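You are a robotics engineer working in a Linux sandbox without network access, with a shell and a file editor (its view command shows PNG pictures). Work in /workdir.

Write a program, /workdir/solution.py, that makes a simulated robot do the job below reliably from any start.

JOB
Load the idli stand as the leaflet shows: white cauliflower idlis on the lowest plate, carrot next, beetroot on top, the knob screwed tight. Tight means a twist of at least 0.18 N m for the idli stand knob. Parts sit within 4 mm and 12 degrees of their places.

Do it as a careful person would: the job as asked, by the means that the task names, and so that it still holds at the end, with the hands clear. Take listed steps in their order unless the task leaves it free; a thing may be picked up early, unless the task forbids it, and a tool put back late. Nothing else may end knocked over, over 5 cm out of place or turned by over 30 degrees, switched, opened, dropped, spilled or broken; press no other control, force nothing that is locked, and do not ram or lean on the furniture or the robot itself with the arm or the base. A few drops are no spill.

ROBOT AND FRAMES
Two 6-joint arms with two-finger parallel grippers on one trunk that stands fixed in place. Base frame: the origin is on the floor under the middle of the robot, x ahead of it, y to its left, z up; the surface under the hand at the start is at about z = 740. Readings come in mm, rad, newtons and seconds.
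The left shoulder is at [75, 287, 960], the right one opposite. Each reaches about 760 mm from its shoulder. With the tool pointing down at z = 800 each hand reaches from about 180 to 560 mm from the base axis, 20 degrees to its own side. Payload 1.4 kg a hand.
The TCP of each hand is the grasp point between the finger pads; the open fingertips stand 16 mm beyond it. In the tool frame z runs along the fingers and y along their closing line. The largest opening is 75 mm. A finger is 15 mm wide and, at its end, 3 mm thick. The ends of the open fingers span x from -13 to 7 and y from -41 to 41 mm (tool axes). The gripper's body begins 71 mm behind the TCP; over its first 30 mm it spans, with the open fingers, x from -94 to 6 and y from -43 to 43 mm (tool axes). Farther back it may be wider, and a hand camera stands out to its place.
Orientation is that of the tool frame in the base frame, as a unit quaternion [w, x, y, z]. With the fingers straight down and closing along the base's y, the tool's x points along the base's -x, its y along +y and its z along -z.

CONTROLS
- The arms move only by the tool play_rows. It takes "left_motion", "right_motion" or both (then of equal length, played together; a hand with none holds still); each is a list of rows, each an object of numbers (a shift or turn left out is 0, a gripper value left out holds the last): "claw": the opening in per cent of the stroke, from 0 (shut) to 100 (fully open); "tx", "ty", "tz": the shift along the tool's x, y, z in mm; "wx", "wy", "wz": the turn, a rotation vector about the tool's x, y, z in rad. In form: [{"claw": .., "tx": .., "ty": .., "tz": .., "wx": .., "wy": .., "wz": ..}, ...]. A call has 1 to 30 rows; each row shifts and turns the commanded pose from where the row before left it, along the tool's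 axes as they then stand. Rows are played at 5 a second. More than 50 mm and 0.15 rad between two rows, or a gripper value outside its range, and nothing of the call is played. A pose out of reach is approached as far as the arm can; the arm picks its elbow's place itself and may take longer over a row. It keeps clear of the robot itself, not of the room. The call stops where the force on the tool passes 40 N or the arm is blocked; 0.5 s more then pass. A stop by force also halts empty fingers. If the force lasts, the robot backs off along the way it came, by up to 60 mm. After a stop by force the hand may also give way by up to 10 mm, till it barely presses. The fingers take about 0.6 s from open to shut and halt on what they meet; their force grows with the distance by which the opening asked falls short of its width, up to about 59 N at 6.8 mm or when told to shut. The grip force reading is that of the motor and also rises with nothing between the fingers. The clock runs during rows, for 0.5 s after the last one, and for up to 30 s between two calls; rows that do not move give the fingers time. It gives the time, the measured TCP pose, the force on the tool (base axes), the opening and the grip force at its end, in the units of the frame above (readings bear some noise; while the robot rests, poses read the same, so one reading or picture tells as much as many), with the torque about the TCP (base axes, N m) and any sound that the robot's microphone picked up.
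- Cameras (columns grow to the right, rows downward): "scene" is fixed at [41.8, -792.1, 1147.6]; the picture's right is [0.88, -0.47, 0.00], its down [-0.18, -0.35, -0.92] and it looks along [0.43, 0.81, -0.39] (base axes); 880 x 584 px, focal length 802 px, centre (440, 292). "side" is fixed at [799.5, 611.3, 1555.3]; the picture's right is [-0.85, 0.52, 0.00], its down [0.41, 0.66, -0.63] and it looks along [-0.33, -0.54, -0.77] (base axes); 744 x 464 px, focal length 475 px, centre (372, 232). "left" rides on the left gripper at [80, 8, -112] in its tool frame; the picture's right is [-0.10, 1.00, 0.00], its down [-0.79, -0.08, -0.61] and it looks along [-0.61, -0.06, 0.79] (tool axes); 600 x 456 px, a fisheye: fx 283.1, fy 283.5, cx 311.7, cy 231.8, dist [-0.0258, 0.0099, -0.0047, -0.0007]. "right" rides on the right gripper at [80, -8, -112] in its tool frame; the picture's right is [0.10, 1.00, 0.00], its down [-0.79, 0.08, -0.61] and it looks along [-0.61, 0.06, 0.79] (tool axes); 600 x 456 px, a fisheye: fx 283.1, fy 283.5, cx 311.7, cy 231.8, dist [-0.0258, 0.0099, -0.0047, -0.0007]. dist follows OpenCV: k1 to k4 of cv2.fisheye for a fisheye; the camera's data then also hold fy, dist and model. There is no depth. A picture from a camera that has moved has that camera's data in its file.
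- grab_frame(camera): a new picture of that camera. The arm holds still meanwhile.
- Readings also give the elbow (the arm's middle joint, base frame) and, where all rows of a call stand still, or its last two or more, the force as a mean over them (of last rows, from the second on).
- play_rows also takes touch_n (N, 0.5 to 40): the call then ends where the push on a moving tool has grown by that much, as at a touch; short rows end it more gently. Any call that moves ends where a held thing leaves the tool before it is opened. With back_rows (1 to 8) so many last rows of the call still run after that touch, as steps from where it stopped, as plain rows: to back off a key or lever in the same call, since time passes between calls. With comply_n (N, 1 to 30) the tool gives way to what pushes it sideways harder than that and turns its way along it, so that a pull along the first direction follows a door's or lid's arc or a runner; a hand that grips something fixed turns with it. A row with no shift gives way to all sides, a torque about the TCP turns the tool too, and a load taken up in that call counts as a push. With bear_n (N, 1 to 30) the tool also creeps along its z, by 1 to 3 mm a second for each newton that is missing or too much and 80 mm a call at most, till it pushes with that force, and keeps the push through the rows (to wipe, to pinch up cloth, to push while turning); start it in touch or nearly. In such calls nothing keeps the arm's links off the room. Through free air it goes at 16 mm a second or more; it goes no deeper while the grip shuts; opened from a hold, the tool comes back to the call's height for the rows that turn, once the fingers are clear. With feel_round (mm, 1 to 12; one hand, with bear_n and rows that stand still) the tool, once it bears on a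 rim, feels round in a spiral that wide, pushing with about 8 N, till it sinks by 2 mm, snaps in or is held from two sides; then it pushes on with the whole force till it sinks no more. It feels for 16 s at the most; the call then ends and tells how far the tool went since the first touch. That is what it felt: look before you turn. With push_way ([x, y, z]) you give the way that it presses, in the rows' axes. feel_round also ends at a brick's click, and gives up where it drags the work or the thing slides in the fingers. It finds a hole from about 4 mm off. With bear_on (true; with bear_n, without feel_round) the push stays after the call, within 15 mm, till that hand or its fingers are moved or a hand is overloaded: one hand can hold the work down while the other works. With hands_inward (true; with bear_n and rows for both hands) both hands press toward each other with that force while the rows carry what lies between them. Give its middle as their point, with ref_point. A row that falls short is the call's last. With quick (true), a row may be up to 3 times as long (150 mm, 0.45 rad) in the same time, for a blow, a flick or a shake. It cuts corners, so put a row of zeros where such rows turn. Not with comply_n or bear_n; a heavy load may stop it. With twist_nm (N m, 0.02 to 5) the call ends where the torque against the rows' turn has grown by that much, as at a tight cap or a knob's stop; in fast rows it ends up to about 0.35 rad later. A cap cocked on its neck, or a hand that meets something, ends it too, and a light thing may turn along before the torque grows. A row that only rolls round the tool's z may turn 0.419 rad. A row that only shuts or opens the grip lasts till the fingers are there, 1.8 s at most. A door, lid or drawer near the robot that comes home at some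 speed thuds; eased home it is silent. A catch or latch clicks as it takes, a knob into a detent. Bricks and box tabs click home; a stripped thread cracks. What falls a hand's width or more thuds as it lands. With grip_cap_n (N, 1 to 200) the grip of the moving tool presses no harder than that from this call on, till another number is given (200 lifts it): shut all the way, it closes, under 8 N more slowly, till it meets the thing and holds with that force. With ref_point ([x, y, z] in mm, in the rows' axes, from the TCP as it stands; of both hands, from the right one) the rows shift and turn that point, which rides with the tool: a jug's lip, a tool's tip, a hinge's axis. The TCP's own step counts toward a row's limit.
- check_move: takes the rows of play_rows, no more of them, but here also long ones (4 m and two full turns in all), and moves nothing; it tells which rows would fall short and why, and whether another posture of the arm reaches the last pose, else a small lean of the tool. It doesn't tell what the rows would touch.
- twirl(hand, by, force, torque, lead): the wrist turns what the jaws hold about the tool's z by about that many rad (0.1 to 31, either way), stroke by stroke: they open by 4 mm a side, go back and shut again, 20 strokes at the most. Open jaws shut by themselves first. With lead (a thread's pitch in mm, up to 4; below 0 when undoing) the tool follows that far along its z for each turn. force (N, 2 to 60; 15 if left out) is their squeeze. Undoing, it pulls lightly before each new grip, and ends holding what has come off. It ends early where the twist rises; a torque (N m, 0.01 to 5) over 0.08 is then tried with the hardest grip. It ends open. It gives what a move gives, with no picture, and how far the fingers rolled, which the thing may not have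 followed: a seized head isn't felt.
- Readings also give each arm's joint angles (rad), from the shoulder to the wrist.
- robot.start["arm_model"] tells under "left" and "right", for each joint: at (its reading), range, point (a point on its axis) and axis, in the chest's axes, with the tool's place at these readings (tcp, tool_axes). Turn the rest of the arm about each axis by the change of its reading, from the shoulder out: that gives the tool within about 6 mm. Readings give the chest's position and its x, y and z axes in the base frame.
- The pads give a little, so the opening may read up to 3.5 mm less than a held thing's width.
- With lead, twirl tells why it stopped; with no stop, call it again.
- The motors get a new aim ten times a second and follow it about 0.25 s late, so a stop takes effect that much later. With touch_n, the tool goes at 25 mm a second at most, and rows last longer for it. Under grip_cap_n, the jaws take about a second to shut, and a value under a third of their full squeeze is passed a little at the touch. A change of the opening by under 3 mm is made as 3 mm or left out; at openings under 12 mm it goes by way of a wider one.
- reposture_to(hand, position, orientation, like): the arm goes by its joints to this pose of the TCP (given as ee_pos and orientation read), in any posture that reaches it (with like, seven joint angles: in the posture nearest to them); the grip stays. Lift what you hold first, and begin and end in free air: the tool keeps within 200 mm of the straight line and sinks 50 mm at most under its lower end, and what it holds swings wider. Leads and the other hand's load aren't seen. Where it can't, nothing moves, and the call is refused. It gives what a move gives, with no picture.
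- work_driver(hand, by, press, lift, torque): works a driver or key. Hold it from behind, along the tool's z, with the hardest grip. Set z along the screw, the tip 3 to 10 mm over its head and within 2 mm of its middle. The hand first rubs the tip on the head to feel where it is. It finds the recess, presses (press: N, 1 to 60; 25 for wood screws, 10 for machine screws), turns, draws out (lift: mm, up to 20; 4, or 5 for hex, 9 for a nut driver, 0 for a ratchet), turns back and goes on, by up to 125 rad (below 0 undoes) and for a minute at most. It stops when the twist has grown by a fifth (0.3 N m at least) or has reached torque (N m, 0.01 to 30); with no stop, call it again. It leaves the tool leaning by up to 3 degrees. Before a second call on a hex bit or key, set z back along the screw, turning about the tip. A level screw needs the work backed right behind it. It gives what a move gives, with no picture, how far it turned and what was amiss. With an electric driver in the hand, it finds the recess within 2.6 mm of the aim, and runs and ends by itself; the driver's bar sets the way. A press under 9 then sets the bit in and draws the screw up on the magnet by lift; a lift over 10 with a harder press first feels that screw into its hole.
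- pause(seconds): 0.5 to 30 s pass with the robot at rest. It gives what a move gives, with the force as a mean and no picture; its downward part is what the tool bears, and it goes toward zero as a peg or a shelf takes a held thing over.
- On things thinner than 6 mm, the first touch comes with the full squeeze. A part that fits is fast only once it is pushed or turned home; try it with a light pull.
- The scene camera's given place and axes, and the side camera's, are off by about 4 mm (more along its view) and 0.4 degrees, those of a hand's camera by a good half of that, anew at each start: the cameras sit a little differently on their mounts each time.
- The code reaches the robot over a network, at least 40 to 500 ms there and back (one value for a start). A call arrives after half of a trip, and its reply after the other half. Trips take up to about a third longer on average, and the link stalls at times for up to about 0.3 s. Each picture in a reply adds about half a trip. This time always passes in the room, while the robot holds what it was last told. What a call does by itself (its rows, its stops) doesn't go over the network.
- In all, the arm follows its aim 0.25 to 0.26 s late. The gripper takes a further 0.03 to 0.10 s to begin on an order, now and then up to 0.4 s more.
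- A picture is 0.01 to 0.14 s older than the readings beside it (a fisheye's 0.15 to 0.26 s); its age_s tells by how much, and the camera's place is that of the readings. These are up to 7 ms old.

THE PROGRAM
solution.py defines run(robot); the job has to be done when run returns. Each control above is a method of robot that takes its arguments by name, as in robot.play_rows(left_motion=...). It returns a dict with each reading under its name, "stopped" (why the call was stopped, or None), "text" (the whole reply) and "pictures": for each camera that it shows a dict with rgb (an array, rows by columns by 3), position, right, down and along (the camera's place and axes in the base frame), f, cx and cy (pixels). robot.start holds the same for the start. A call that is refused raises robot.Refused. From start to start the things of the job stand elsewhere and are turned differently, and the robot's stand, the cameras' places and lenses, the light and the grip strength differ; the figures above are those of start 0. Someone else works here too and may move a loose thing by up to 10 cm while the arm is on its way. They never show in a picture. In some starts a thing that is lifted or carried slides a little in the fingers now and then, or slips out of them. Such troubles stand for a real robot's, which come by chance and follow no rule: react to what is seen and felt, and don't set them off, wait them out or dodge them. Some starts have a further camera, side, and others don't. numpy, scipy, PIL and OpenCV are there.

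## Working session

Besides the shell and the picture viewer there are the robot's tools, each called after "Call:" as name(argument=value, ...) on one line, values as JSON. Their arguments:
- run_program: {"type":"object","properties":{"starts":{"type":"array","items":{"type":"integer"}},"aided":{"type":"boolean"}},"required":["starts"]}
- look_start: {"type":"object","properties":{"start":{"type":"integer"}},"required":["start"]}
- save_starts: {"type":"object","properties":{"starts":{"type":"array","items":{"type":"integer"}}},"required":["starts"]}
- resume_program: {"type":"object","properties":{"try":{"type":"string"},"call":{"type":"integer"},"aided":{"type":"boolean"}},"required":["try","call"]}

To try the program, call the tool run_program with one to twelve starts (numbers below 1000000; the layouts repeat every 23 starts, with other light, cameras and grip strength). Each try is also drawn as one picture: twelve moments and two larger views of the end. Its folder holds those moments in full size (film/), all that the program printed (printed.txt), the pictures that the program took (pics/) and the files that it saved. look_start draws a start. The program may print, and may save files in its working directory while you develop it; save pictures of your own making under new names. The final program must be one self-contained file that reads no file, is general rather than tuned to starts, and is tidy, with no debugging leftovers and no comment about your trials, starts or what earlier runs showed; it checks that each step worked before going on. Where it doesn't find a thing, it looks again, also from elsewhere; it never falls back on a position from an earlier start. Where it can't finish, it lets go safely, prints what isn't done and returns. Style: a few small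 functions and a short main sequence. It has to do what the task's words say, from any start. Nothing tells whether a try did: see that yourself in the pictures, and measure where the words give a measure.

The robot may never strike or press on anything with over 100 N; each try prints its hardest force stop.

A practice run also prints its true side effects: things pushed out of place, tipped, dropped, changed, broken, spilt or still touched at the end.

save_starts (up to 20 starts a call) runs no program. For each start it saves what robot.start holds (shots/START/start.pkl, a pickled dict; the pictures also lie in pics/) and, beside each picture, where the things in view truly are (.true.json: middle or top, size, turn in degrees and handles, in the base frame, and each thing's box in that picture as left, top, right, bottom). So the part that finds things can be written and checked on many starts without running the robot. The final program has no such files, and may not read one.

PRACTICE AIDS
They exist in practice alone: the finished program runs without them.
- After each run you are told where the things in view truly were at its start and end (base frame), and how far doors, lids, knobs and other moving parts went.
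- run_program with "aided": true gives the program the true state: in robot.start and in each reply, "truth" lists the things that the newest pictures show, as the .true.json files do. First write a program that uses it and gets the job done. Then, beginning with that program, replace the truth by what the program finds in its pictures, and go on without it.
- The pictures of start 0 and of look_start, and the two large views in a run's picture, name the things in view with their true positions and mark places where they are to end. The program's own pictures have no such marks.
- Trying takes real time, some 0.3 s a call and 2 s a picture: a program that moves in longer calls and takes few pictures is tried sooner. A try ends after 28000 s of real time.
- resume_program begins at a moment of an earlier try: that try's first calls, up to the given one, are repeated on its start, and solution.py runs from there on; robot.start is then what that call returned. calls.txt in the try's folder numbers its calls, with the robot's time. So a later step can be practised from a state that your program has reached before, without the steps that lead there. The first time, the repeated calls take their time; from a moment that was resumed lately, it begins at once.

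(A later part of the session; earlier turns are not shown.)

Call:
run_program(starts=[0,1,2,3,4,5,6,7,8,9,10,11], aided=true)

```text
start 0: the program ran to its end; ended at 1103 s after 844 calls; force stops 0; side effects: none; picture: runs/013_start0/film.png
truly, at the start (base frame, mm): idli stand foot middle [483.0, 14.0, 825.0], turned -86.0 degrees; spacer middle [238.0, -206.0, 748.0], turned -54.0 degrees; idli plate middle [329.0, 225.0, 754.0], turned -91.0 degrees; small cauliflower idli middle [339.0, -155.0, 757.0], turned -99.0 degrees; small cauliflower idli middle [415.0, -228.0, 757.0], turned 6.0 degrees; small cauliflower idli middle [419.0, -378.0, 757.0], turned -67.0 degrees; small cauliflower idli middle [491.0, -301.0, 757.0], turned 158.0 degrees; spacer middle [283.0, -27.0, 748.0], turned -108.0 degrees; idli plate middle [522.0, 231.0, 754.0], turned -56.0 degrees; small carrot idli middle [341.0, -230.0, 757.0], turned 158.0 degrees; small carrot idli middle [345.0, -380.0, 757.0], turned -156.0 degrees; small carrot idli middle [417.0, -303.0, 757.0], turned 102.0 degrees; small carrot idli middle [487.0, -151.0, 757.0], turned -39.0 degrees; spacer middle [355.0, -66.0, 748.0], turned 67.0 degrees; idli plate middle [420.0, 385.0, 754.0], turned -105.0 degrees; small beetroot idli middle [343.0, -305.0, 757.0], turned 78.0 degrees
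truly, at the end (base frame, mm): idli stand foot middle [320.0, 45.0, 825.0], turned -57.0 degrees; spacer middle [320.0, 45.0, 846.0], turned -62.0 degrees; idli plate middle [320.0, 45.0, 780.0], turned -147.0 degrees; small cauliflower idli middle [309.0, -3.0, 784.0], turned 64.0 degrees; small cauliflower idli middle [368.0, 34.0, 784.0], turned 30.0 degrees; small cauliflower idli middle [272.0, 56.0, 784.0], turned 88.0 degrees; small cauliflower idli middle [330.0, 93.0, 784.0], turned 138.0 degrees; spacer middle [321.0, 45.0, 890.0], turned -78.0 degrees; idli plate middle [320.0, 45.0, 824.0], turned 34.0 degrees; small carrot idli middle [368.0, 35.0, 828.0], turned 123.0 degrees; small carrot idli middle [272.0, 54.0, 828.0], turned -102.0 degrees; small carrot idli middle [330.0, 93.0, 828.0], turned 138.0 degrees; small carrot idli middle [312.0, -3.0, 828.0], turned -165.0 degrees; spacer middle [320.0, 44.0, 758.0], turned -91.0 degrees; idli plate middle [320.0, 45.0, 868.0], turned -147.0 degrees; small beetroot idli middle [330.0, 93.0, 872.0], turned 60.0 degrees
foot: the fingers did not close squarely on the foot

start 1: the program crashed; ended at 606 s after 351 calls; force stops 0; side effects: none; picture: runs/013_start1/film.png
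truly, at the start (base frame, mm): idli stand foot middle [488.0, 58.0, 825.0], turned -93.0 degrees; spacer middle [373.0, -19.0, 748.0], turned -69.0 degrees; idli plate middle [371.0, 264.0, 754.0], turned -84.0 degrees; small cauliflower idli middle [436.0, -142.0, 757.0], turned -100.0 degrees; small cauliflower idli middle [512.0, -216.0, 757.0], turned 5.0 degrees; small cauliflower idli middle [514.0, -366.0, 757.0], turned -67.0 degrees; small cauliflower idli middle [587.0, -290.0, 757.0], turned 157.0 degrees; spacer middle [630.0, 71.0, 748.0], turned 151.0 degrees; idli plate middle [570.0, 283.0, 754.0], turned -59.0 degrees; small carrot idli middle [438.0, -217.0, 757.0], turned 158.0 degrees; small carrot idli middle [440.0, -367.0, 757.0], turned -157.0 degrees; small carrot idli middle [513.0, -291.0, 757.0], turned 102.0 degrees; small carrot idli middle [584.0, -140.0, 757.0], turned -40.0 degrees; spacer middle [538.0, -43.0, 748.0], turned 154.0 degrees; idli plate middle [470.0, 435.0, 754.0], turned -105.0 degrees; small beetroot idli middle [439.0, -292.0, 757.0], turned 77.0 degrees
truly, at the end (base frame, mm): idli stand foot middle [322.0, -29.0, 825.0], turned -131.0 degrees; spacer middle [322.0, -29.0, 802.0], turned 172.0 degrees; idli plate middle [322.0, -29.0, 780.0], turned -126.0 degrees; small cauliflower idli middle [315.0, 19.0, 784.0], turned -76.0 degrees; small cauliflower idli middle [274.0, -37.0, 784.0], turned 59.0 degrees; small cauliflower idli middle [371.0, -22.0, 784.0], turned 23.0 degrees; small cauliflower idli middle [329.0, -77.0, 784.0], turned 141.0 degrees; spacer middle [630.0, 71.0, 748.0], turned 151.0 degrees; idli plate middle [322.0, -29.0, 824.0], turned -129.0 degrees; small carrot idli middle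 [317.0, 19.0, 828.0], turned 160.0 degrees; small carrot idli middle [370.0, -24.0, 828.0], turned 154.0 degrees; small carrot idli middle [328.0, -78.0, 828.0], turned 70.0 degrees; small carrot idli middle [274.0, -34.0, 828.0], turned -39.0 degrees; spacer middle [538.0, -43.0, 748.0], turned 154.0 degrees; idli plate middle [470.0, 435.0, 754.0], turned -105.0 degrees; small beetroot idli middle [439.0, -292.0, 757.0], turned 77.0 degrees
foot: stopped in row 3 (right hand): the arm was blocked; the commanded pose is now the measured one
foot: the fingers did not close squarely on the foot
plate: the plate is not where it was
spacer: the spacer is not where it was
spacer: a pose is out of reach
spacer: a pose is out of reach
spacer: a pose is out of reach
spacer: a pose is out of reach
spacer: a pose is out of reach
spacer: a pose is out of reach
spacer: a pose is out of reach
Stopped: the spacer could not be put in its place. Not done: spacer, plate, beetroot, beetroot, beetroot, beetroot, spacer, knob
Traceback (most recent call last):
  File "solution.py", line 1285, in run
    add_part(arms, world.todo[0])
    ~~~~~~~~^^^^^^^^^^^^^^^^^^^^^
  File "solution.py", line 1274, in add_part
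    raise Trouble(f'the {name} could not be put in its place')
<run_path>.Trouble: the spacer could not be put in its place

During handling of the above exception, another exception occurred:

Traceback (most recent call last):
  File "solution.py", line 1292, in run
    free_hands(arms)
    ~~~~~~~~~~^^^^^^
  File "solution.py", line 1258, in free_hands
    rise(arm)
    ~~~~^^^^^
  File "solution.py", line 936, in rise
    arm.line(np.r_[p[:2], top], R)
    ~~~~~~~~^^^^^^^^^^^^^^^^^^^^^^
  File "solution.py", line 686, in line
    self.follow([self.solve(start + (p - start) * k / count, R) for k in range(1, count + 1)], step + 8, **options)
    ~~~~~~~~~~~^^^^^^^^^^^^^^^^^^^^^^^^^^^^^^^^^^^^^^^^^^^^^^^^^^^^^^^^^^^^^^^^^^^^^^^^^^^^^^^^^^^^^^^^^^^^^^^^^^^^
  File "solution.py", line 678, in follow
    self.play_rows(aims + aims[-1:], **options)
    ~~~~~~~~~~~~~~^^^^^^^^^^^^^^^^^^^^^^^^^^^^^
  File "solution.py", line 642, in play_rows
    raise Trouble('a pose is out of reach')
<run_path>.Trouble: a pose is out of reach

start 2: the program ran to its end; ended at 1229 s after 839 calls; force stops 0; side effects: none; picture: runs/013_start2/film.png
truly, at the start (base frame, mm): idli stand foot middle [458.0, -53.0, 825.0], turned -90.0 degrees; spacer middle [305.0, 288.0, 748.0], turned 6.0 degrees; idli plate middle [362.0, 137.0, 754.0], turned -80.0 degrees; small cauliflower idli middle [407.0, -245.0, 757.0], turned -100.0 degrees; small cauliflower idli middle [481.0, -319.0, 757.0], turned 5.0 degrees; small cauliflower idli middle [483.0, -469.0, 757.0], turned -67.0 degrees; small cauliflower idli middle [556.0, -394.0, 757.0], turned 157.0 degrees; spacer middle [626.0, -8.0, 748.0], turned 139.0 degrees; idli plate middle [578.0, 170.0, 754.0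], turned -57.0 degrees; small carrot idli middle [407.0, -320.0, 757.0], turned 157.0 degrees; small carrot idli middle [409.0, -470.0, 757.0], turned -157.0 degrees; small carrot idli middle [482.0, -394.0, 757.0], turned 101.0 degrees; small carrot idli middle [555.0, -244.0, 757.0], turned -40.0 degrees; spacer middle [581.0, -68.0, 748.0], turned 68.0 degrees; idli plate middle [470.0, 335.0, 754.0], turned -105.0 degrees; small beetroot idli middle [408.0, -395.0, 757.0], turned 77.0 degrees
truly, at the end (base frame, mm): idli stand foot middle [285.0, -119.0, 825.0], turned -139.0 degrees; spacer middle [305.0, 288.0, 748.0], turned 6.0 degrees; idli plate middle [285.0, -120.0, 780.0], turned -49.0 degrees; small cauliflower idli middle [312.0, 167.0, 753.0], turned -74.0 degrees; small cauliflower idli middle [481.0, -319.0, 757.0], turned 5.0 degrees; small cauliflower idli middle [483.0, -469.0, 757.0], turned -67.0 degrees; small cauliflower idli middle [556.0, -394.0, 757.0], turned 157.0 degrees; spacer middle [626.0, -8.0, 748.0], turned 139.0 degrees; idli plate middle [578.0, 170.0, 754.0], turned -57.0 degrees; small carrot idli middle [407.0, -320.0, 757.0], turned 157.0 degrees; small carrot idli middle [409.0, -470.0, 757.0], turned -157.0 degrees; small carrot idli middle [482.0, -394.0, 757.0], turned 101.0 degrees; small carrot idli middle [555.0, -244.0, 757.0], turned -40.0 degrees; spacer middle [581.0, -68.0, 748.0], turned 68.0 degrees; idli plate middle [470.0, 335.0, 754.0], turned -105.0 degrees; small beetroot idli middle [408.0, -395.0, 757.0], turned 77.0 degrees
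foot: the fingers did not close squarely on the foot
plate: a pose is out of reach
plate: a pose is out of reach
plate: a pose is out of reach
plate: a pose is out of reach
plate: a pose is out of reach
plate: a pose is out of reach
plate: the plate sticks on the rod
white: no white can be brought to the stand
white: no white can be brought to the stand
white: no white can be brought to the stand
white: no white can be brought to the stand
white: no white can be brought to the stand
white: no white can be brought to the stand
white: no white can be brought to the stand
white: no white can be brought to the stand
Stopped: the white could not be put in its place. Not done: white, white, white, white, spacer, plate, carrot, carrot, carrot, carrot, spacer, plate, beetroot, beetroot, beetroot, beetroot, spacer, knob

start 3: the program ran to its end; ended at 1395 s after 990 calls; force stops 0; side effects: none; picture: runs/013_start3/film.png
truly, at the start (base frame, mm): idli stand foot middle [491.0, -45.0, 825.0], turned 175.0 degrees; spacer middle [348.0, 97.0, 748.0], turned -31.0 degrees; idli plate middle [332.0, 215.0, 754.0], turned -92.0 degrees; small cauliflower idli middle [344.0, -194.0, 757.0], turned -100.0 degrees; small cauliflower idli middle [418.0, -268.0, 757.0], turned 5.0 degrees; small cauliflower idli middle [418.0, -418.0, 757.0], turned -68.0 degrees; small cauliflower idli middle [492.0, -343.0, 757.0], turned 157.0 degrees; spacer middle [249.0, -33.0, 748.0], turned -169.0 degrees; idli plate middle [541.0, 152.0, 754.0], turned -11.0 degrees; small carrot idli middle [344.0, -269.0, 757.0], turned 157.0 degrees; small carrot idli middle [344.0, -419.0, 757.0], turned -157.0 degrees; small carrot idli middle [418.0, -343.0, 757.0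], turned 101.0 degrees; small carrot idli middle [492.0, -193.0, 757.0], turned -41.0 degrees; spacer middle [322.0, -72.0, 748.0], turned 89.0 degrees; idli plate middle [420.0, 385.0, 754.0], turned -105.0 degrees; small beetroot idli middle [344.0, -344.0, 757.0], turned 77.0 degrees
truly, at the end (base frame, mm): idli stand foot middle [310.0, -9.0, 825.0], turned 140.0 degrees; spacer middle [311.0, -9.0, 758.0], turned -61.0 degrees; idli plate middle [310.0, -9.0, 780.0], turned -130.0 degrees; small cauliflower idli middle [314.0, -57.0, 784.0], turned 179.0 degrees; small cauliflower idli middle [359.0, -6.0, 784.0], turned 45.0 degrees; small cauliflower idli middle [261.0, -12.0, 784.0], turned 112.0 degrees; small cauliflower idli middle [306.0, 40.0, 784.0], turned -3.0 degrees; spacer middle [311.0, -8.0, 890.0], turned 161.0 degrees; idli plate middle [310.0, -9.0, 824.0], turned -40.0 degrees; small carrot idli middle [358.0, -4.0, 828.0], turned 142.0 degrees; small carrot idli middle [262.0, -13.0, 828.0], turned -86.0 degrees; small carrot idli middle [305.0, 41.0, 828.0], turned 155.0 degrees; small carrot idli middle [314.0, -57.0, 828.0], turned -139.0 degrees; spacer middle [309.0, -9.0, 802.0], turned 99.0 degrees; idli plate middle [310.0, -8.0, 868.0], turned -130.0 degrees; small beetroot idli middle [305.0, 40.0, 872.0], turned 76.0 degrees
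foot: the fingers did not close squarely on the foot
white: the idli slipped out of the fingers
plate: the plate is not where it was
carrot: the idli slipped out of the fingers
beetroot: the idli slipped out of the fingers
knob: the knob slipped out of the fingers
knob: there is no knob to be seen
knob: there is no knob to be seen
knob: there is no knob to be seen
knob: there is no knob to be seen
knob: there is no knob to be seen
knob: there is no knob to be seen
knob: there is no knob to be seen
Stopped: the knob could not be put in its place. Not done: knob

start 4: the program ran to its end; ended at 853 s after 569 calls; force stops 0; side effects: is cauliflower0 on the floor; is cauliflower2 on the floor; picture: runs/013_start4/film.png
truly, at the start (base frame, mm): idli stand foot middle [455.0, -12.0, 825.0], turned -75.0 degrees; spacer middle [342.0, -10.0, 748.0], turned 25.0 degrees; idli plate middle [431.0, 212.0, 754.0], turned -87.0 degrees; small cauliflower idli middle [416.0, -177.0, 757.0], turned -105.0 degrees; small cauliflower idli middle [485.0, -257.0, 757.0], turned 0.0 degrees; small cauliflower idli middle [474.0, -407.0, 757.0], turned -72.0 degrees; small cauliflower idli middle [553.0, -337.0, 757.0], turned 152.0 degrees; spacer middle [626.0, 82.0, 748.0], turned -154.0 degrees; idli plate middle [629.0, 241.0, 754.0], turned -50.0 degrees; small carrot idli middle [411.0, -252.0, 757.0], turned 153.0 degrees; small carrot idli middle [400.0, -401.0, 757.0], turned -162.0 degrees; small carrot idli middle [479.0, -332.0, 757.0], turned 97.0 degrees; small carrot idli middle [564.0, -187.0, 757.0], turned -45.0 degrees; spacer middle [580.0, 61.0, 748.0], turned 142.0 degrees; idli plate middle [520.0, 385.0, 754.0], turned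 -105.0 degrees; small beetroot idli middle [405.0, -326.0, 757.0], turned 72.0 degrees
truly, at the end (base frame, mm): 
foot: the foot is not where it was
foot: the fingers did not close squarely on the foot
white: the idli is not where it was
white: the fingers did not close squarely on the idli
white: the fingers did not close squarely on the idli
white: the fingers did not close squarely on the idli
white: the fingers did not close squarely on the idli
white: the table is not in the picture
white: the table is not in the picture
white: the table is not in the picture
Stopped: the white could not be put in its place. Not done: white, white, white, white, spacer, plate, carrot, carrot, carrot, carrot, spacer, plate, beetroot, beetroot, beetroot, beetroot, spacer, knob

start 5: the program ran to its end; ended at 1249 s after 659 calls; force stops 0; side effects: none; picture: runs/013_start5/film.png
truly, at the start (base frame, mm): idli stand foot middle [548.0, -13.0, 825.0], turned -142.0 degrees; spacer middle [347.0, -12.0, 748.0], turned 1.0 degrees; idli plate middle [425.0, 215.0, 754.0], turned -80.0 degrees; small cauliflower idli middle [431.0, -167.0, 757.0], turned -101.0 degrees; small cauliflower idli middle [505.0, -242.0, 757.0], turned 4.0 degrees; small cauliflower idli middle [505.0, -392.0, 757.0], turned -68.0 degrees; small cauliflower idli middle [579.0, -317.0, 757.0], turned 156.0 degrees; spacer middle [417.0, -41.0, 748.0], turned -108.0 degrees; idli plate middle [615.0, 215.0, 754.0], turned -55.0 degrees; small carrot idli middle [431.0, -242.0, 757.0], turned 157.0 degrees; small carrot idli middle [431.0, -392.0, 757.0], turned -158.0 degrees; small carrot idli middle [505.0, -317.0, 757.0], turned 101.0 degrees; small carrot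 idli middle [579.0, -167.0, 757.0], turned -41.0 degrees; spacer middle [323.0, -254.0, 748.0], turned -132.0 degrees; idli plate middle [520.0, 385.0, 754.0], turned -105.0 degrees; small beetroot idli middle [431.0, -317.0, 757.0], turned 76.0 degrees
truly, at the end (base frame, mm): idli stand foot middle [362.0, 33.0, 825.0], turned -174.0 degrees; spacer middle [363.0, 33.0, 802.0], turned 165.0 degrees; idli plate middle [363.0, 33.0, 780.0], turned -173.0 degrees; small cauliflower idli middle [333.0, -6.0, 784.0], turned 136.0 degrees; small cauliflower idli middle [401.0, 3.0, 784.0], turned -50.0 degrees; small cauliflower idli middle [324.0, 63.0, 784.0], turned 77.0 degrees; small cauliflower idli middle [393.0, 72.0, 784.0], turned 141.0 degrees; spacer middle [362.0, 33.0, 758.0], turned -177.0 degrees; idli plate middle [362.0, 33.0, 824.0], turned 7.0 degrees; small carrot idli middle [331.0, -6.0, 828.0], turned 133.0 degrees; small carrot idli middle [323.0, 63.0, 828.0], turned -122.0 degrees; small carrot idli middle [393.0, 72.0, 828.0], turned 117.0 degrees; small carrot idli middle [401.0, 3.0, 828.0], turned -113.0 degrees; spacer middle [362.0, 33.0, 890.0], turned -156.0 degrees; idli plate middle [362.0, 33.0, 868.0], turned 7.0 degrees; small beetroot idli middle [393.0, 73.0, 872.0], turned 33.0 degrees

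start 6: the program ran to its end; ended at 457 s after 347 calls; force stops 0; side effects: none; picture: runs/013_start6/film.png
truly, at the start (base frame, mm): idli stand foot middle [493.0, 94.0, 825.0], turned -93.0 degrees; spacer middle [317.0, 189.0, 748.0], turned 153.0 degrees; idli plate middle [378.0, 315.0, 754.0], turned -88.0 degrees; small cauliflower idli middle [416.0, -95.0, 757.0], turned -85.0 degrees; small cauliflower idli middle [508.0, -147.0, 757.0], turned 20.0 degrees; small cauliflower idli middle [548.0, -292.0, 757.0], turned -52.0 degrees; small cauliflower idli middle [599.0, -199.0, 757.0], turned 172.0 degrees; spacer middle [396.0, 51.0, 748.0], turned -143.0 degrees; idli plate middle [565.0, 313.0, 754.0], turned -59.0 degrees; small carrot idli middle [437.0, -167.0, 757.0], turned 173.0 degrees; small carrot idli middle [477.0, -312.0, 757.0], turned -142.0 degrees; small carrot idli middle [528.0, -219.0, 757.0], turned 117.0 degrees; small carrot idli middle [559.0, -55.0, 757.0], turned -25.0 degrees; spacer middle [376.0, 158.0, 748.0], turned -117.0 degrees; idli plate middle [470.0, 485.0, 754.0], turned -105.0 degrees; small beetroot idli middle [457.0, -239.0, 757.0], turned 92.0 degrees
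truly, at the end (base frame, mm): idli stand foot middle [312.0, 20.0, 825.0], turned -129.0 degrees; spacer middle [317.0, 189.0, 748.0], turned 153.0 degrees; idli plate middle [313.0, 20.0, 780.0], turned -130.0 degrees; small cauliflower idli middle [307.0, 68.0, 784.0], turned -75.0 degrees; small cauliflower idli middle [263.0, 15.0, 784.0], turned 97.0 degrees; small cauliflower idli middle [317.0, -30.0, 784.0], turned -72.0 degrees; small cauliflower idli middle [361.0, 25.0, 784.0], turned 171.0 degrees; spacer middle [312.0, 19.0, 758.0], turned -111.0 degrees; idli plate middle [312.0, 20.0, 824.0], turned 50.0 degrees; small carrot idli middle [308.0, 69.0, 827.0], turned 171.0 degrees; small carrot idli middle [477.0, -312.0, 757.0], turned -142.0 degrees; small carrot idli middle [264.0, 15.0, 828.0], turned -153.0 degrees; small carrot idli middle [559.0, -55.0, 757.0], turned -25.0 degrees; spacer middle [312.0, 20.0, 802.0], turned -89.0 degrees; idli plate middle [470.0, 485.0, 754.0], turned -105.0 degrees; small beetroot idli middle [457.0, -239.0, 757.0], turned 92.0 degrees
white: the idli is not where it was put
carrot: the idli is not where it was
carrot: the idli is not where it was
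carrot: the idli is not where it was
carrot: the idli is not where it was
carrot: the idli is not where it was
carrot: the idli is not where it was
carrot: the idli is not where it was
carrot: the idli is not where it was
Stopped: the carrot could not be put in its place. Not done: carrot, carrot, spacer, plate, beetroot, beetroot, beetroot, beetroot, spacer, knob

start 7: the program ran to its end; ended at 1193 s after 693 calls; force stops 0; side effects: none; picture: runs/013_start7/film.png
truly, at the start (base frame, mm): idli stand foot middle [493.0, -74.0, 825.0], turned -88.0 degrees; spacer middle [594.0, -53.0, 748.0], turned -67.0 degrees; idli plate middle [368.0, 168.0, 754.0], turned -84.0 degrees; small cauliflower idli middle [338.0, -217.0, 757.0], turned -102.0 degrees; small cauliflower idli middle [411.0, -293.0, 757.0], turned 3.0 degrees; small cauliflower idli middle [408.0, -443.0, 757.0], turned -69.0 degrees; small cauliflower idli middle [483.0, -369.0, 757.0], turned 155.0 degrees; spacer middle [325.0, 41.0, 748.0], turned -39.0 degrees; idli plate middle [578.0, 134.0, 754.0], turned 5.0 degrees; small carrot idli middle [337.0, -292.0, 757.0], turned 156.0 degrees; small carrot idli middle [334.0, -442.0, 757.0], turned -159.0 degrees; small carrot idli middle [409.0, -368.0, 757.0], turned 100.0 degrees; small carrot idli middle [486.0, -219.0, 757.0], turned -42.0 degrees; spacer middle [380.0, 17.0, 748.0], turned -15.0 degrees; idli plate middle [470.0, 335.0, 754.0], turned -105.0 degrees; small beetroot idli middle [335.0, -367.0, 757.0], turned 75.0 degrees
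truly, at the end (base frame, mm): idli stand foot middle [295.0, -96.0, 825.0], turned -38.0 degrees; spacer middle [594.0, -53.0, 748.0], turned -67.0 degrees; idli plate middle [294.0, -96.0, 780.0], turned -129.0 degrees; small cauliflower idli middle [300.0, -144.0, 784.0], turned 109.0 degrees; small cauliflower idli middle [345.0, -91.0, 784.0], turned 61.0 degrees; small cauliflower idli middle [426.0, -555.0, 757.0], turned -54.0 degrees; small cauliflower idli middle [293.0, -46.0, 785.0], turned 5.0 degrees; spacer middle [338.0, 330.0, 748.0], turned -39.0 degrees; idli plate middle [578.0, 134.0, 754.0], turned 5.0 degrees; small carrot idli middle [337.0, -292.0, 757.0], turned 156.0 degrees; small carrot idli middle [334.0, -442.0, 757.0], turned -159.0 degrees; small carrot idli middle [410.0, -369.0, 757.0], turned 100.0 degrees; small carrot idli middle [486.0, -220.0, 757.0], turned -42.0 degrees; spacer middle [300.0, 375.0, 748.0], turned -6.0 degrees; idli plate middle [470.0, 335.0, 754.0], turned -105.0 degrees; small beetroot idli middle [336.0, -367.0, 757.0], turned 75.0 degrees
foot: the fingers did not close squarely on the foot
plate: the plate sticks on the rod
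white: the idli is not where it was put
white: the idli is not where it was
white: there is no white to be seen
white: there is no white to be seen
white: there is no white to be seen
white: there is no white to be seen
white: there is no white to be seen
white: there is no white to be seen
Stopped: the white could not be put in its place. Not done: white, spacer, plate, carrot, carrot, carrot, carrot, spacer, plate, beetroot, beetroot, beetroot, beetroot, spacer, knob

start 8: the program ran to its end; ended at 1120 s after 691 calls; force stops 0; side effects: none; picture: runs/013_start8/film.png
truly, at the start (base frame, mm): idli stand foot middle [484.0, 29.0, 825.0], turned -99.0 degrees; spacer middle [285.0, -64.0, 748.0], turned -164.0 degrees; idli plate middle [375.0, 265.0, 754.0], turned -80.0 degrees; small cauliflower idli middle [400.0, -134.0, 757.0], turned -98.0 degrees; small cauliflower idli middle [478.0, -206.0, 757.0], turned 7.0 degrees; small cauliflower idli middle [485.0, -355.0, 757.0], turned -65.0 degrees; small cauliflower idli middle [555.0, -277.0, 757.0], turned 159.0 degrees; spacer middle [364.0, 70.0, 748.0], turned 165.0 degrees; idli plate middle [595.0, 252.0, 754.0], turned -52.0 degrees; small carrot idli middle [404.0, -209.0, 757.0], turned 160.0 degrees; small carrot idli middle [411.0, -359.0, 757.0], turned -155.0 degrees; small carrot idli middle [481.0, -280.0, 757.0], turned 103.0 degrees; small carrot idli middle [548.0, -127.0, 757.0], turned -38.0 degrees; spacer middle [313.0, 102.0, 748.0], turned -44.0 degrees; idli plate middle [470.0, 435.0, 754.0], turned -105.0 degrees; small beetroot idli middle [407.0, -284.0, 757.0], turned 79.0 degrees
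truly, at the end (base frame, mm): idli stand foot middle [311.0, 85.0, 825.0], turned -141.0 degrees; spacer middle [311.0, 84.0, 758.0], turned 6.0 degrees; idli plate middle [311.0, 85.0, 780.0], turned -143.0 degrees; small cauliflower idli middle [304.0, 37.0, 784.0], turned 62.0 degrees; small cauliflower idli middle [359.0, 78.0, 784.0], turned -24.0 degrees; small cauliflower idli middle [263.0, 91.0, 784.0], turned 95.0 degrees; small cauliflower idli middle [318.0, 133.0, 784.0], turned 164.0 degrees; spacer middle [311.0, 86.0, 846.0], turned 133.0 degrees; idli plate middle [311.0, 85.0, 824.0], turned 129.0 degrees; small carrot idli middle [306.0, 37.0, 828.0], turned 161.0 degrees; small carrot idli middle [263.0, 90.0, 828.0], turned -104.0 degrees; small carrot idli middle [317.0, 134.0, 828.0], turned 144.0 degrees; small carrot idli middle [360.0, 80.0, 828.0], turned -87.0 degrees; spacer middle [311.0, 85.0, 802.0], turned -75.0 degrees; idli plate middle [311.0, 85.0, 868.0], turned 39.0 degrees; small beetroot idli middle [317.0, 134.0, 872.0], turned 58.0 degrees

start 9: the program ran to its end; ended at 1922 s after 1159 calls; force stops 0; side effects: none; picture: runs/013_start9/film.png
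truly, at the start (base frame, mm): idli stand foot middle [469.0, 15.0, 825.0], turned -89.0 degrees; spacer middle [354.0, 68.0, 748.0], turned 13.0 degrees; idli plate middle [325.0, 215.0, 754.0], turned -80.0 degrees; small cauliflower idli middle [361.0, -181.0, 757.0], turned -103.0 degrees; small cauliflower idli middle [432.0, -259.0, 757.0], turned 2.0 degrees; small cauliflower idli middle [426.0, -409.0, 757.0], turned -70.0 degrees; small cauliflower idli middle [503.0, -337.0, 757.0], turned 154.0 degrees; spacer middle [369.0, 17.0, 748.0], turned 20.0 degrees; idli plate middle [524.0, 207.0, 754.0], turned -57.0 degrees; small carrot idli middle [358.0, -256.0, 757.0], turned 155.0 degrees; small carrot idli middle [352.0, -406.0, 757.0], turned -160.0 degrees; small carrot idli middle [429.0, -334.0, 757.0], turned 99.0 degrees; small carrot idli middle [509.0, -187.0, 757.0], turned -43.0 degrees; spacer middle [267.0, -244.0, 748.0], turned 72.0 degrees; idli plate middle [420.0, 385.0, 754.0], turned -105.0 degrees; small beetroot idli middle [355.0, -331.0, 757.0], turned 74.0 degrees
truly, at the end (base frame, mm): idli stand foot middle [324.0, -4.0, 825.0], turned -158.0 degrees; spacer middle [323.0, -3.0, 758.0], turned -20.0 degrees; idli plate middle [324.0, -3.0, 780.0], turned -68.0 degrees; small cauliflower idli middle [305.0, -47.0, 784.0], turned 147.0 degrees; small cauliflower idli middle [368.0, -22.0, 784.0], turned -27.0 degrees; small cauliflower idli middle [279.0, 16.0, 784.0], turned 81.0 degrees; small cauliflower idli middle [343.0, 42.0, 784.0], turned -25.0 degrees; spacer middle [323.0, -3.0, 802.0], turned -70.0 degrees; idli plate middle [324.0, -4.0, 824.0], turned 20.0 degrees; small carrot idli middle [303.0, -47.0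, 828.0], turned 143.0 degrees; small carrot idli middle [279.0, 17.0, 828.0], turned -118.0 degrees; small carrot idli middle [345.0, 41.0, 828.0], turned 117.0 degrees; small carrot idli middle [368.0, -25.0, 828.0], turned -76.0 degrees; spacer middle [324.0, -3.0, 890.0], turned 97.0 degrees; idli plate middle [324.0, -3.0, 868.0], turned -159.0 degrees; small beetroot idli middle [343.0, 42.0, 872.0], turned 43.0 degrees
foot: the fingers did not close squarely on the foot
spacer: the spacer is not where it was
knob: a pose is out of reach
knob: there is no knob to be seen
knob: there is no knob to be seen
knob: there is no knob to be seen
knob: there is no knob to be seen
knob: there is no knob to be seen
knob: there is no knob to be seen
knob: there is no knob to be seen
Stopped: the knob could not be put in its place. Not done: knob

start 10: the program ran to its end; ended at 1091 s after 667 calls; force stops 0; side effects: none; picture: runs/013_start10/film.png
truly, at the start (base frame, mm): idli stand foot middle [500.0, 60.0, 825.0], turned -90.0 degrees; spacer middle [359.0, 48.0, 748.0], turned -3.0 degrees; idli plate middle [381.0, 243.0, 754.0], turned -87.0 degrees; small cauliflower idli middle [438.0, -133.0, 757.0], turned -108.0 degrees; small cauliflower idli middle [502.0, -217.0, 757.0], turned -3.0 degrees; small cauliflower idli middle [483.0, -366.0, 757.0], turned -75.0 degrees; small cauliflower idli middle [566.0, -300.0, 757.0], turned 149.0 degrees; spacer middle [393.0, 5.0, 748.0], turned 102.0 degrees; idli plate middle [574.0, 263.0, 754.0], turned -55.0 degrees; small carrot idli middle [429.0, -208.0, 757.0], turned 150.0 degrees; small carrot idli middle [410.0, -356.0, 757.0], turned -165.0 degrees; small carrot idli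 middle [493.0, -291.0, 757.0], turned 94.0 degrees; small carrot idli middle [585.0, -151.0, 757.0], turned -48.0 degrees; spacer middle [292.0, -65.0, 748.0], turned -96.0 degrees; idli plate middle [470.0, 435.0, 754.0], turned -105.0 degrees; small beetroot idli middle [419.0, -282.0, 757.0], turned 69.0 degrees
truly, at the end (base frame, mm): idli stand foot middle [347.0, 69.0, 825.0], turned -130.0 degrees; spacer middle [346.0, 69.0, 846.0], turned 18.0 degrees; idli plate middle [347.0, 68.0, 780.0], turned 46.0 degrees; small cauliflower idli middle [295.0, 65.0, 785.0], turned -77.0 degrees; small cauliflower idli middle [347.0, 19.0, 784.0], turned -44.0 degrees; small cauliflower idli middle [347.0, 117.0, 784.0], turned -46.0 degrees; small cauliflower idli middle [394.0, 70.0, 784.0], turned 138.0 degrees; spacer middle [346.0, 69.0, 890.0], turned 134.0 degrees; idli plate middle [347.0, 69.0, 824.0], turned 57.0 degrees; small carrot idli middle [299.0, 58.0, 828.0], turned -151.0 degrees; small carrot idli middle [337.0, 116.0, 828.0], turned -155.0 degrees; small carrot idli middle [394.0, 79.0, 828.0], turned 95.0 degrees; small carrot idli middle [357.0, 21.0, 828.0], turned 10.0 degrees; spacer middle [347.0, 69.0, 802.0], turned -135.0 degrees; idli plate middle [347.0, 69.0, 868.0], turned -123.0 degrees; small beetroot idli middle [357.0, 20.0, 872.0], turned 73.0 degrees
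foot: the fingers did not close squarely on the foot
plate: the plate sticks on the rod
beetroot: the idli is not where it was
knob: the knob is not where it was
knob: the knob is not where it was
knob: the knob is not where it was
knob: the knob is not where it was
knob: the knob is not where it was
knob: the knob is not where it was
knob: the knob is not where it was
knob: the knob is not where it was
Stopped: the knob could not be put in its place. Not done: knob

start 11: the program ran to its end; ended at 274 s after 217 calls; force stops 0; side effects: none; picture: runs/013_start11/film.png
truly, at the start (base frame, mm): idli stand foot middle [485.0, -93.0, 825.0], turned 70.0 degrees; spacer middle [229.0, -52.0, 748.0], turned 147.0 degrees; idli plate middle [325.0, 115.0, 754.0], turned -80.0 degrees; small cauliflower idli middle [328.0, -286.0, 757.0], turned -89.0 degrees; small cauliflower idli middle [416.0, -345.0, 757.0], turned 16.0 degrees; small cauliflower idli middle [445.0, -492.0, 757.0], turned -57.0 degrees; small cauliflower idli middle [503.0, -404.0, 757.0], turned 168.0 degrees; spacer middle [307.0, -149.0, 748.0], turned -75.0 degrees; idli plate middle [520.0, 116.0, 754.0], turned -52.0 degrees; small carrot idli middle [343.0, -360.0, 757.0], turned 168.0 degrees; small carrot idli middle [373.0, -507.0, 757.0], turned -146.0 degrees; small carrot idli middle [430.0, -419.0, 757.0], turned 112.0 degrees; small carrot idli middle [473.0, -257.0, 757.0], turned -29.0 degrees; spacer middle [233.0, -306.0, 748.0], turned 147.0 degrees; idli plate middle [420.0, 285.0, 754.0], turned -105.0 degrees; small beetroot idli middle [358.0, -433.0, 757.0], turned 88.0 degrees
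truly, at the end (base frame, mm): idli stand foot middle [308.0, -85.0, 825.0], turned 40.0 degrees; spacer middle [229.0, -52.0, 748.0], turned 147.0 degrees; idli plate middle [325.0, 115.0, 754.0], turned -80.0 degrees; small cauliflower idli middle [328.0, -286.0, 757.0], turned -89.0 degrees; small cauliflower idli middle [416.0, -345.0, 757.0], turned 16.0 degrees; small cauliflower idli middle [445.0, -492.0, 757.0], turned -57.0 degrees; small cauliflower idli middle [503.0, -404.0, 757.0], turned 168.0 degrees; spacer middle [272.0, -420.0, 748.0], turned -75.0 degrees; idli plate middle [520.0, 116.0, 754.0], turned -52.0 degrees; small carrot idli middle [343.0, -360.0, 757.0], turned 168.0 degrees; small carrot idli middle [373.0, -507.0, 757.0], turned -146.0 degrees; small carrot idli middle [430.0, -419.0, 757.0], turned 112.0 degrees; small carrot idli middle [473.0, -257.0, 757.0], turned -29.0 degrees; spacer middle [233.0, -306.0, 748.0], turned 147.0 degrees; idli plate middle [420.0, 285.0, 754.0], turned -105.0 degrees; small beetroot idli middle [358.0, -433.0, 757.0], turned 88.0 degrees
foot: the fingers did not close squarely on the foot
foot: the foot is not where it was
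foot: the foot is not where it was
foot: the foot is not where it was put
plate: the spacer is not where it was
plate: the spacer is not where it was
plate: the spacer is not where it was
plate: the spacer is not where it was
plate: the spacer is not where it was
plate: the spacer is not where it was
plate: the spacer is not where it was
plate: stopped in row 3 (right hand): the arm was blocked; the commanded pose is now the measured one
Stopped: the plate could not be put in its place. Not done: plate, white, white, white, white, spacer, plate, carrot, carrot, carrot, carrot, spacer, plate, beetroot, beetroot, beetroot, beetroot, spacer, knob
```

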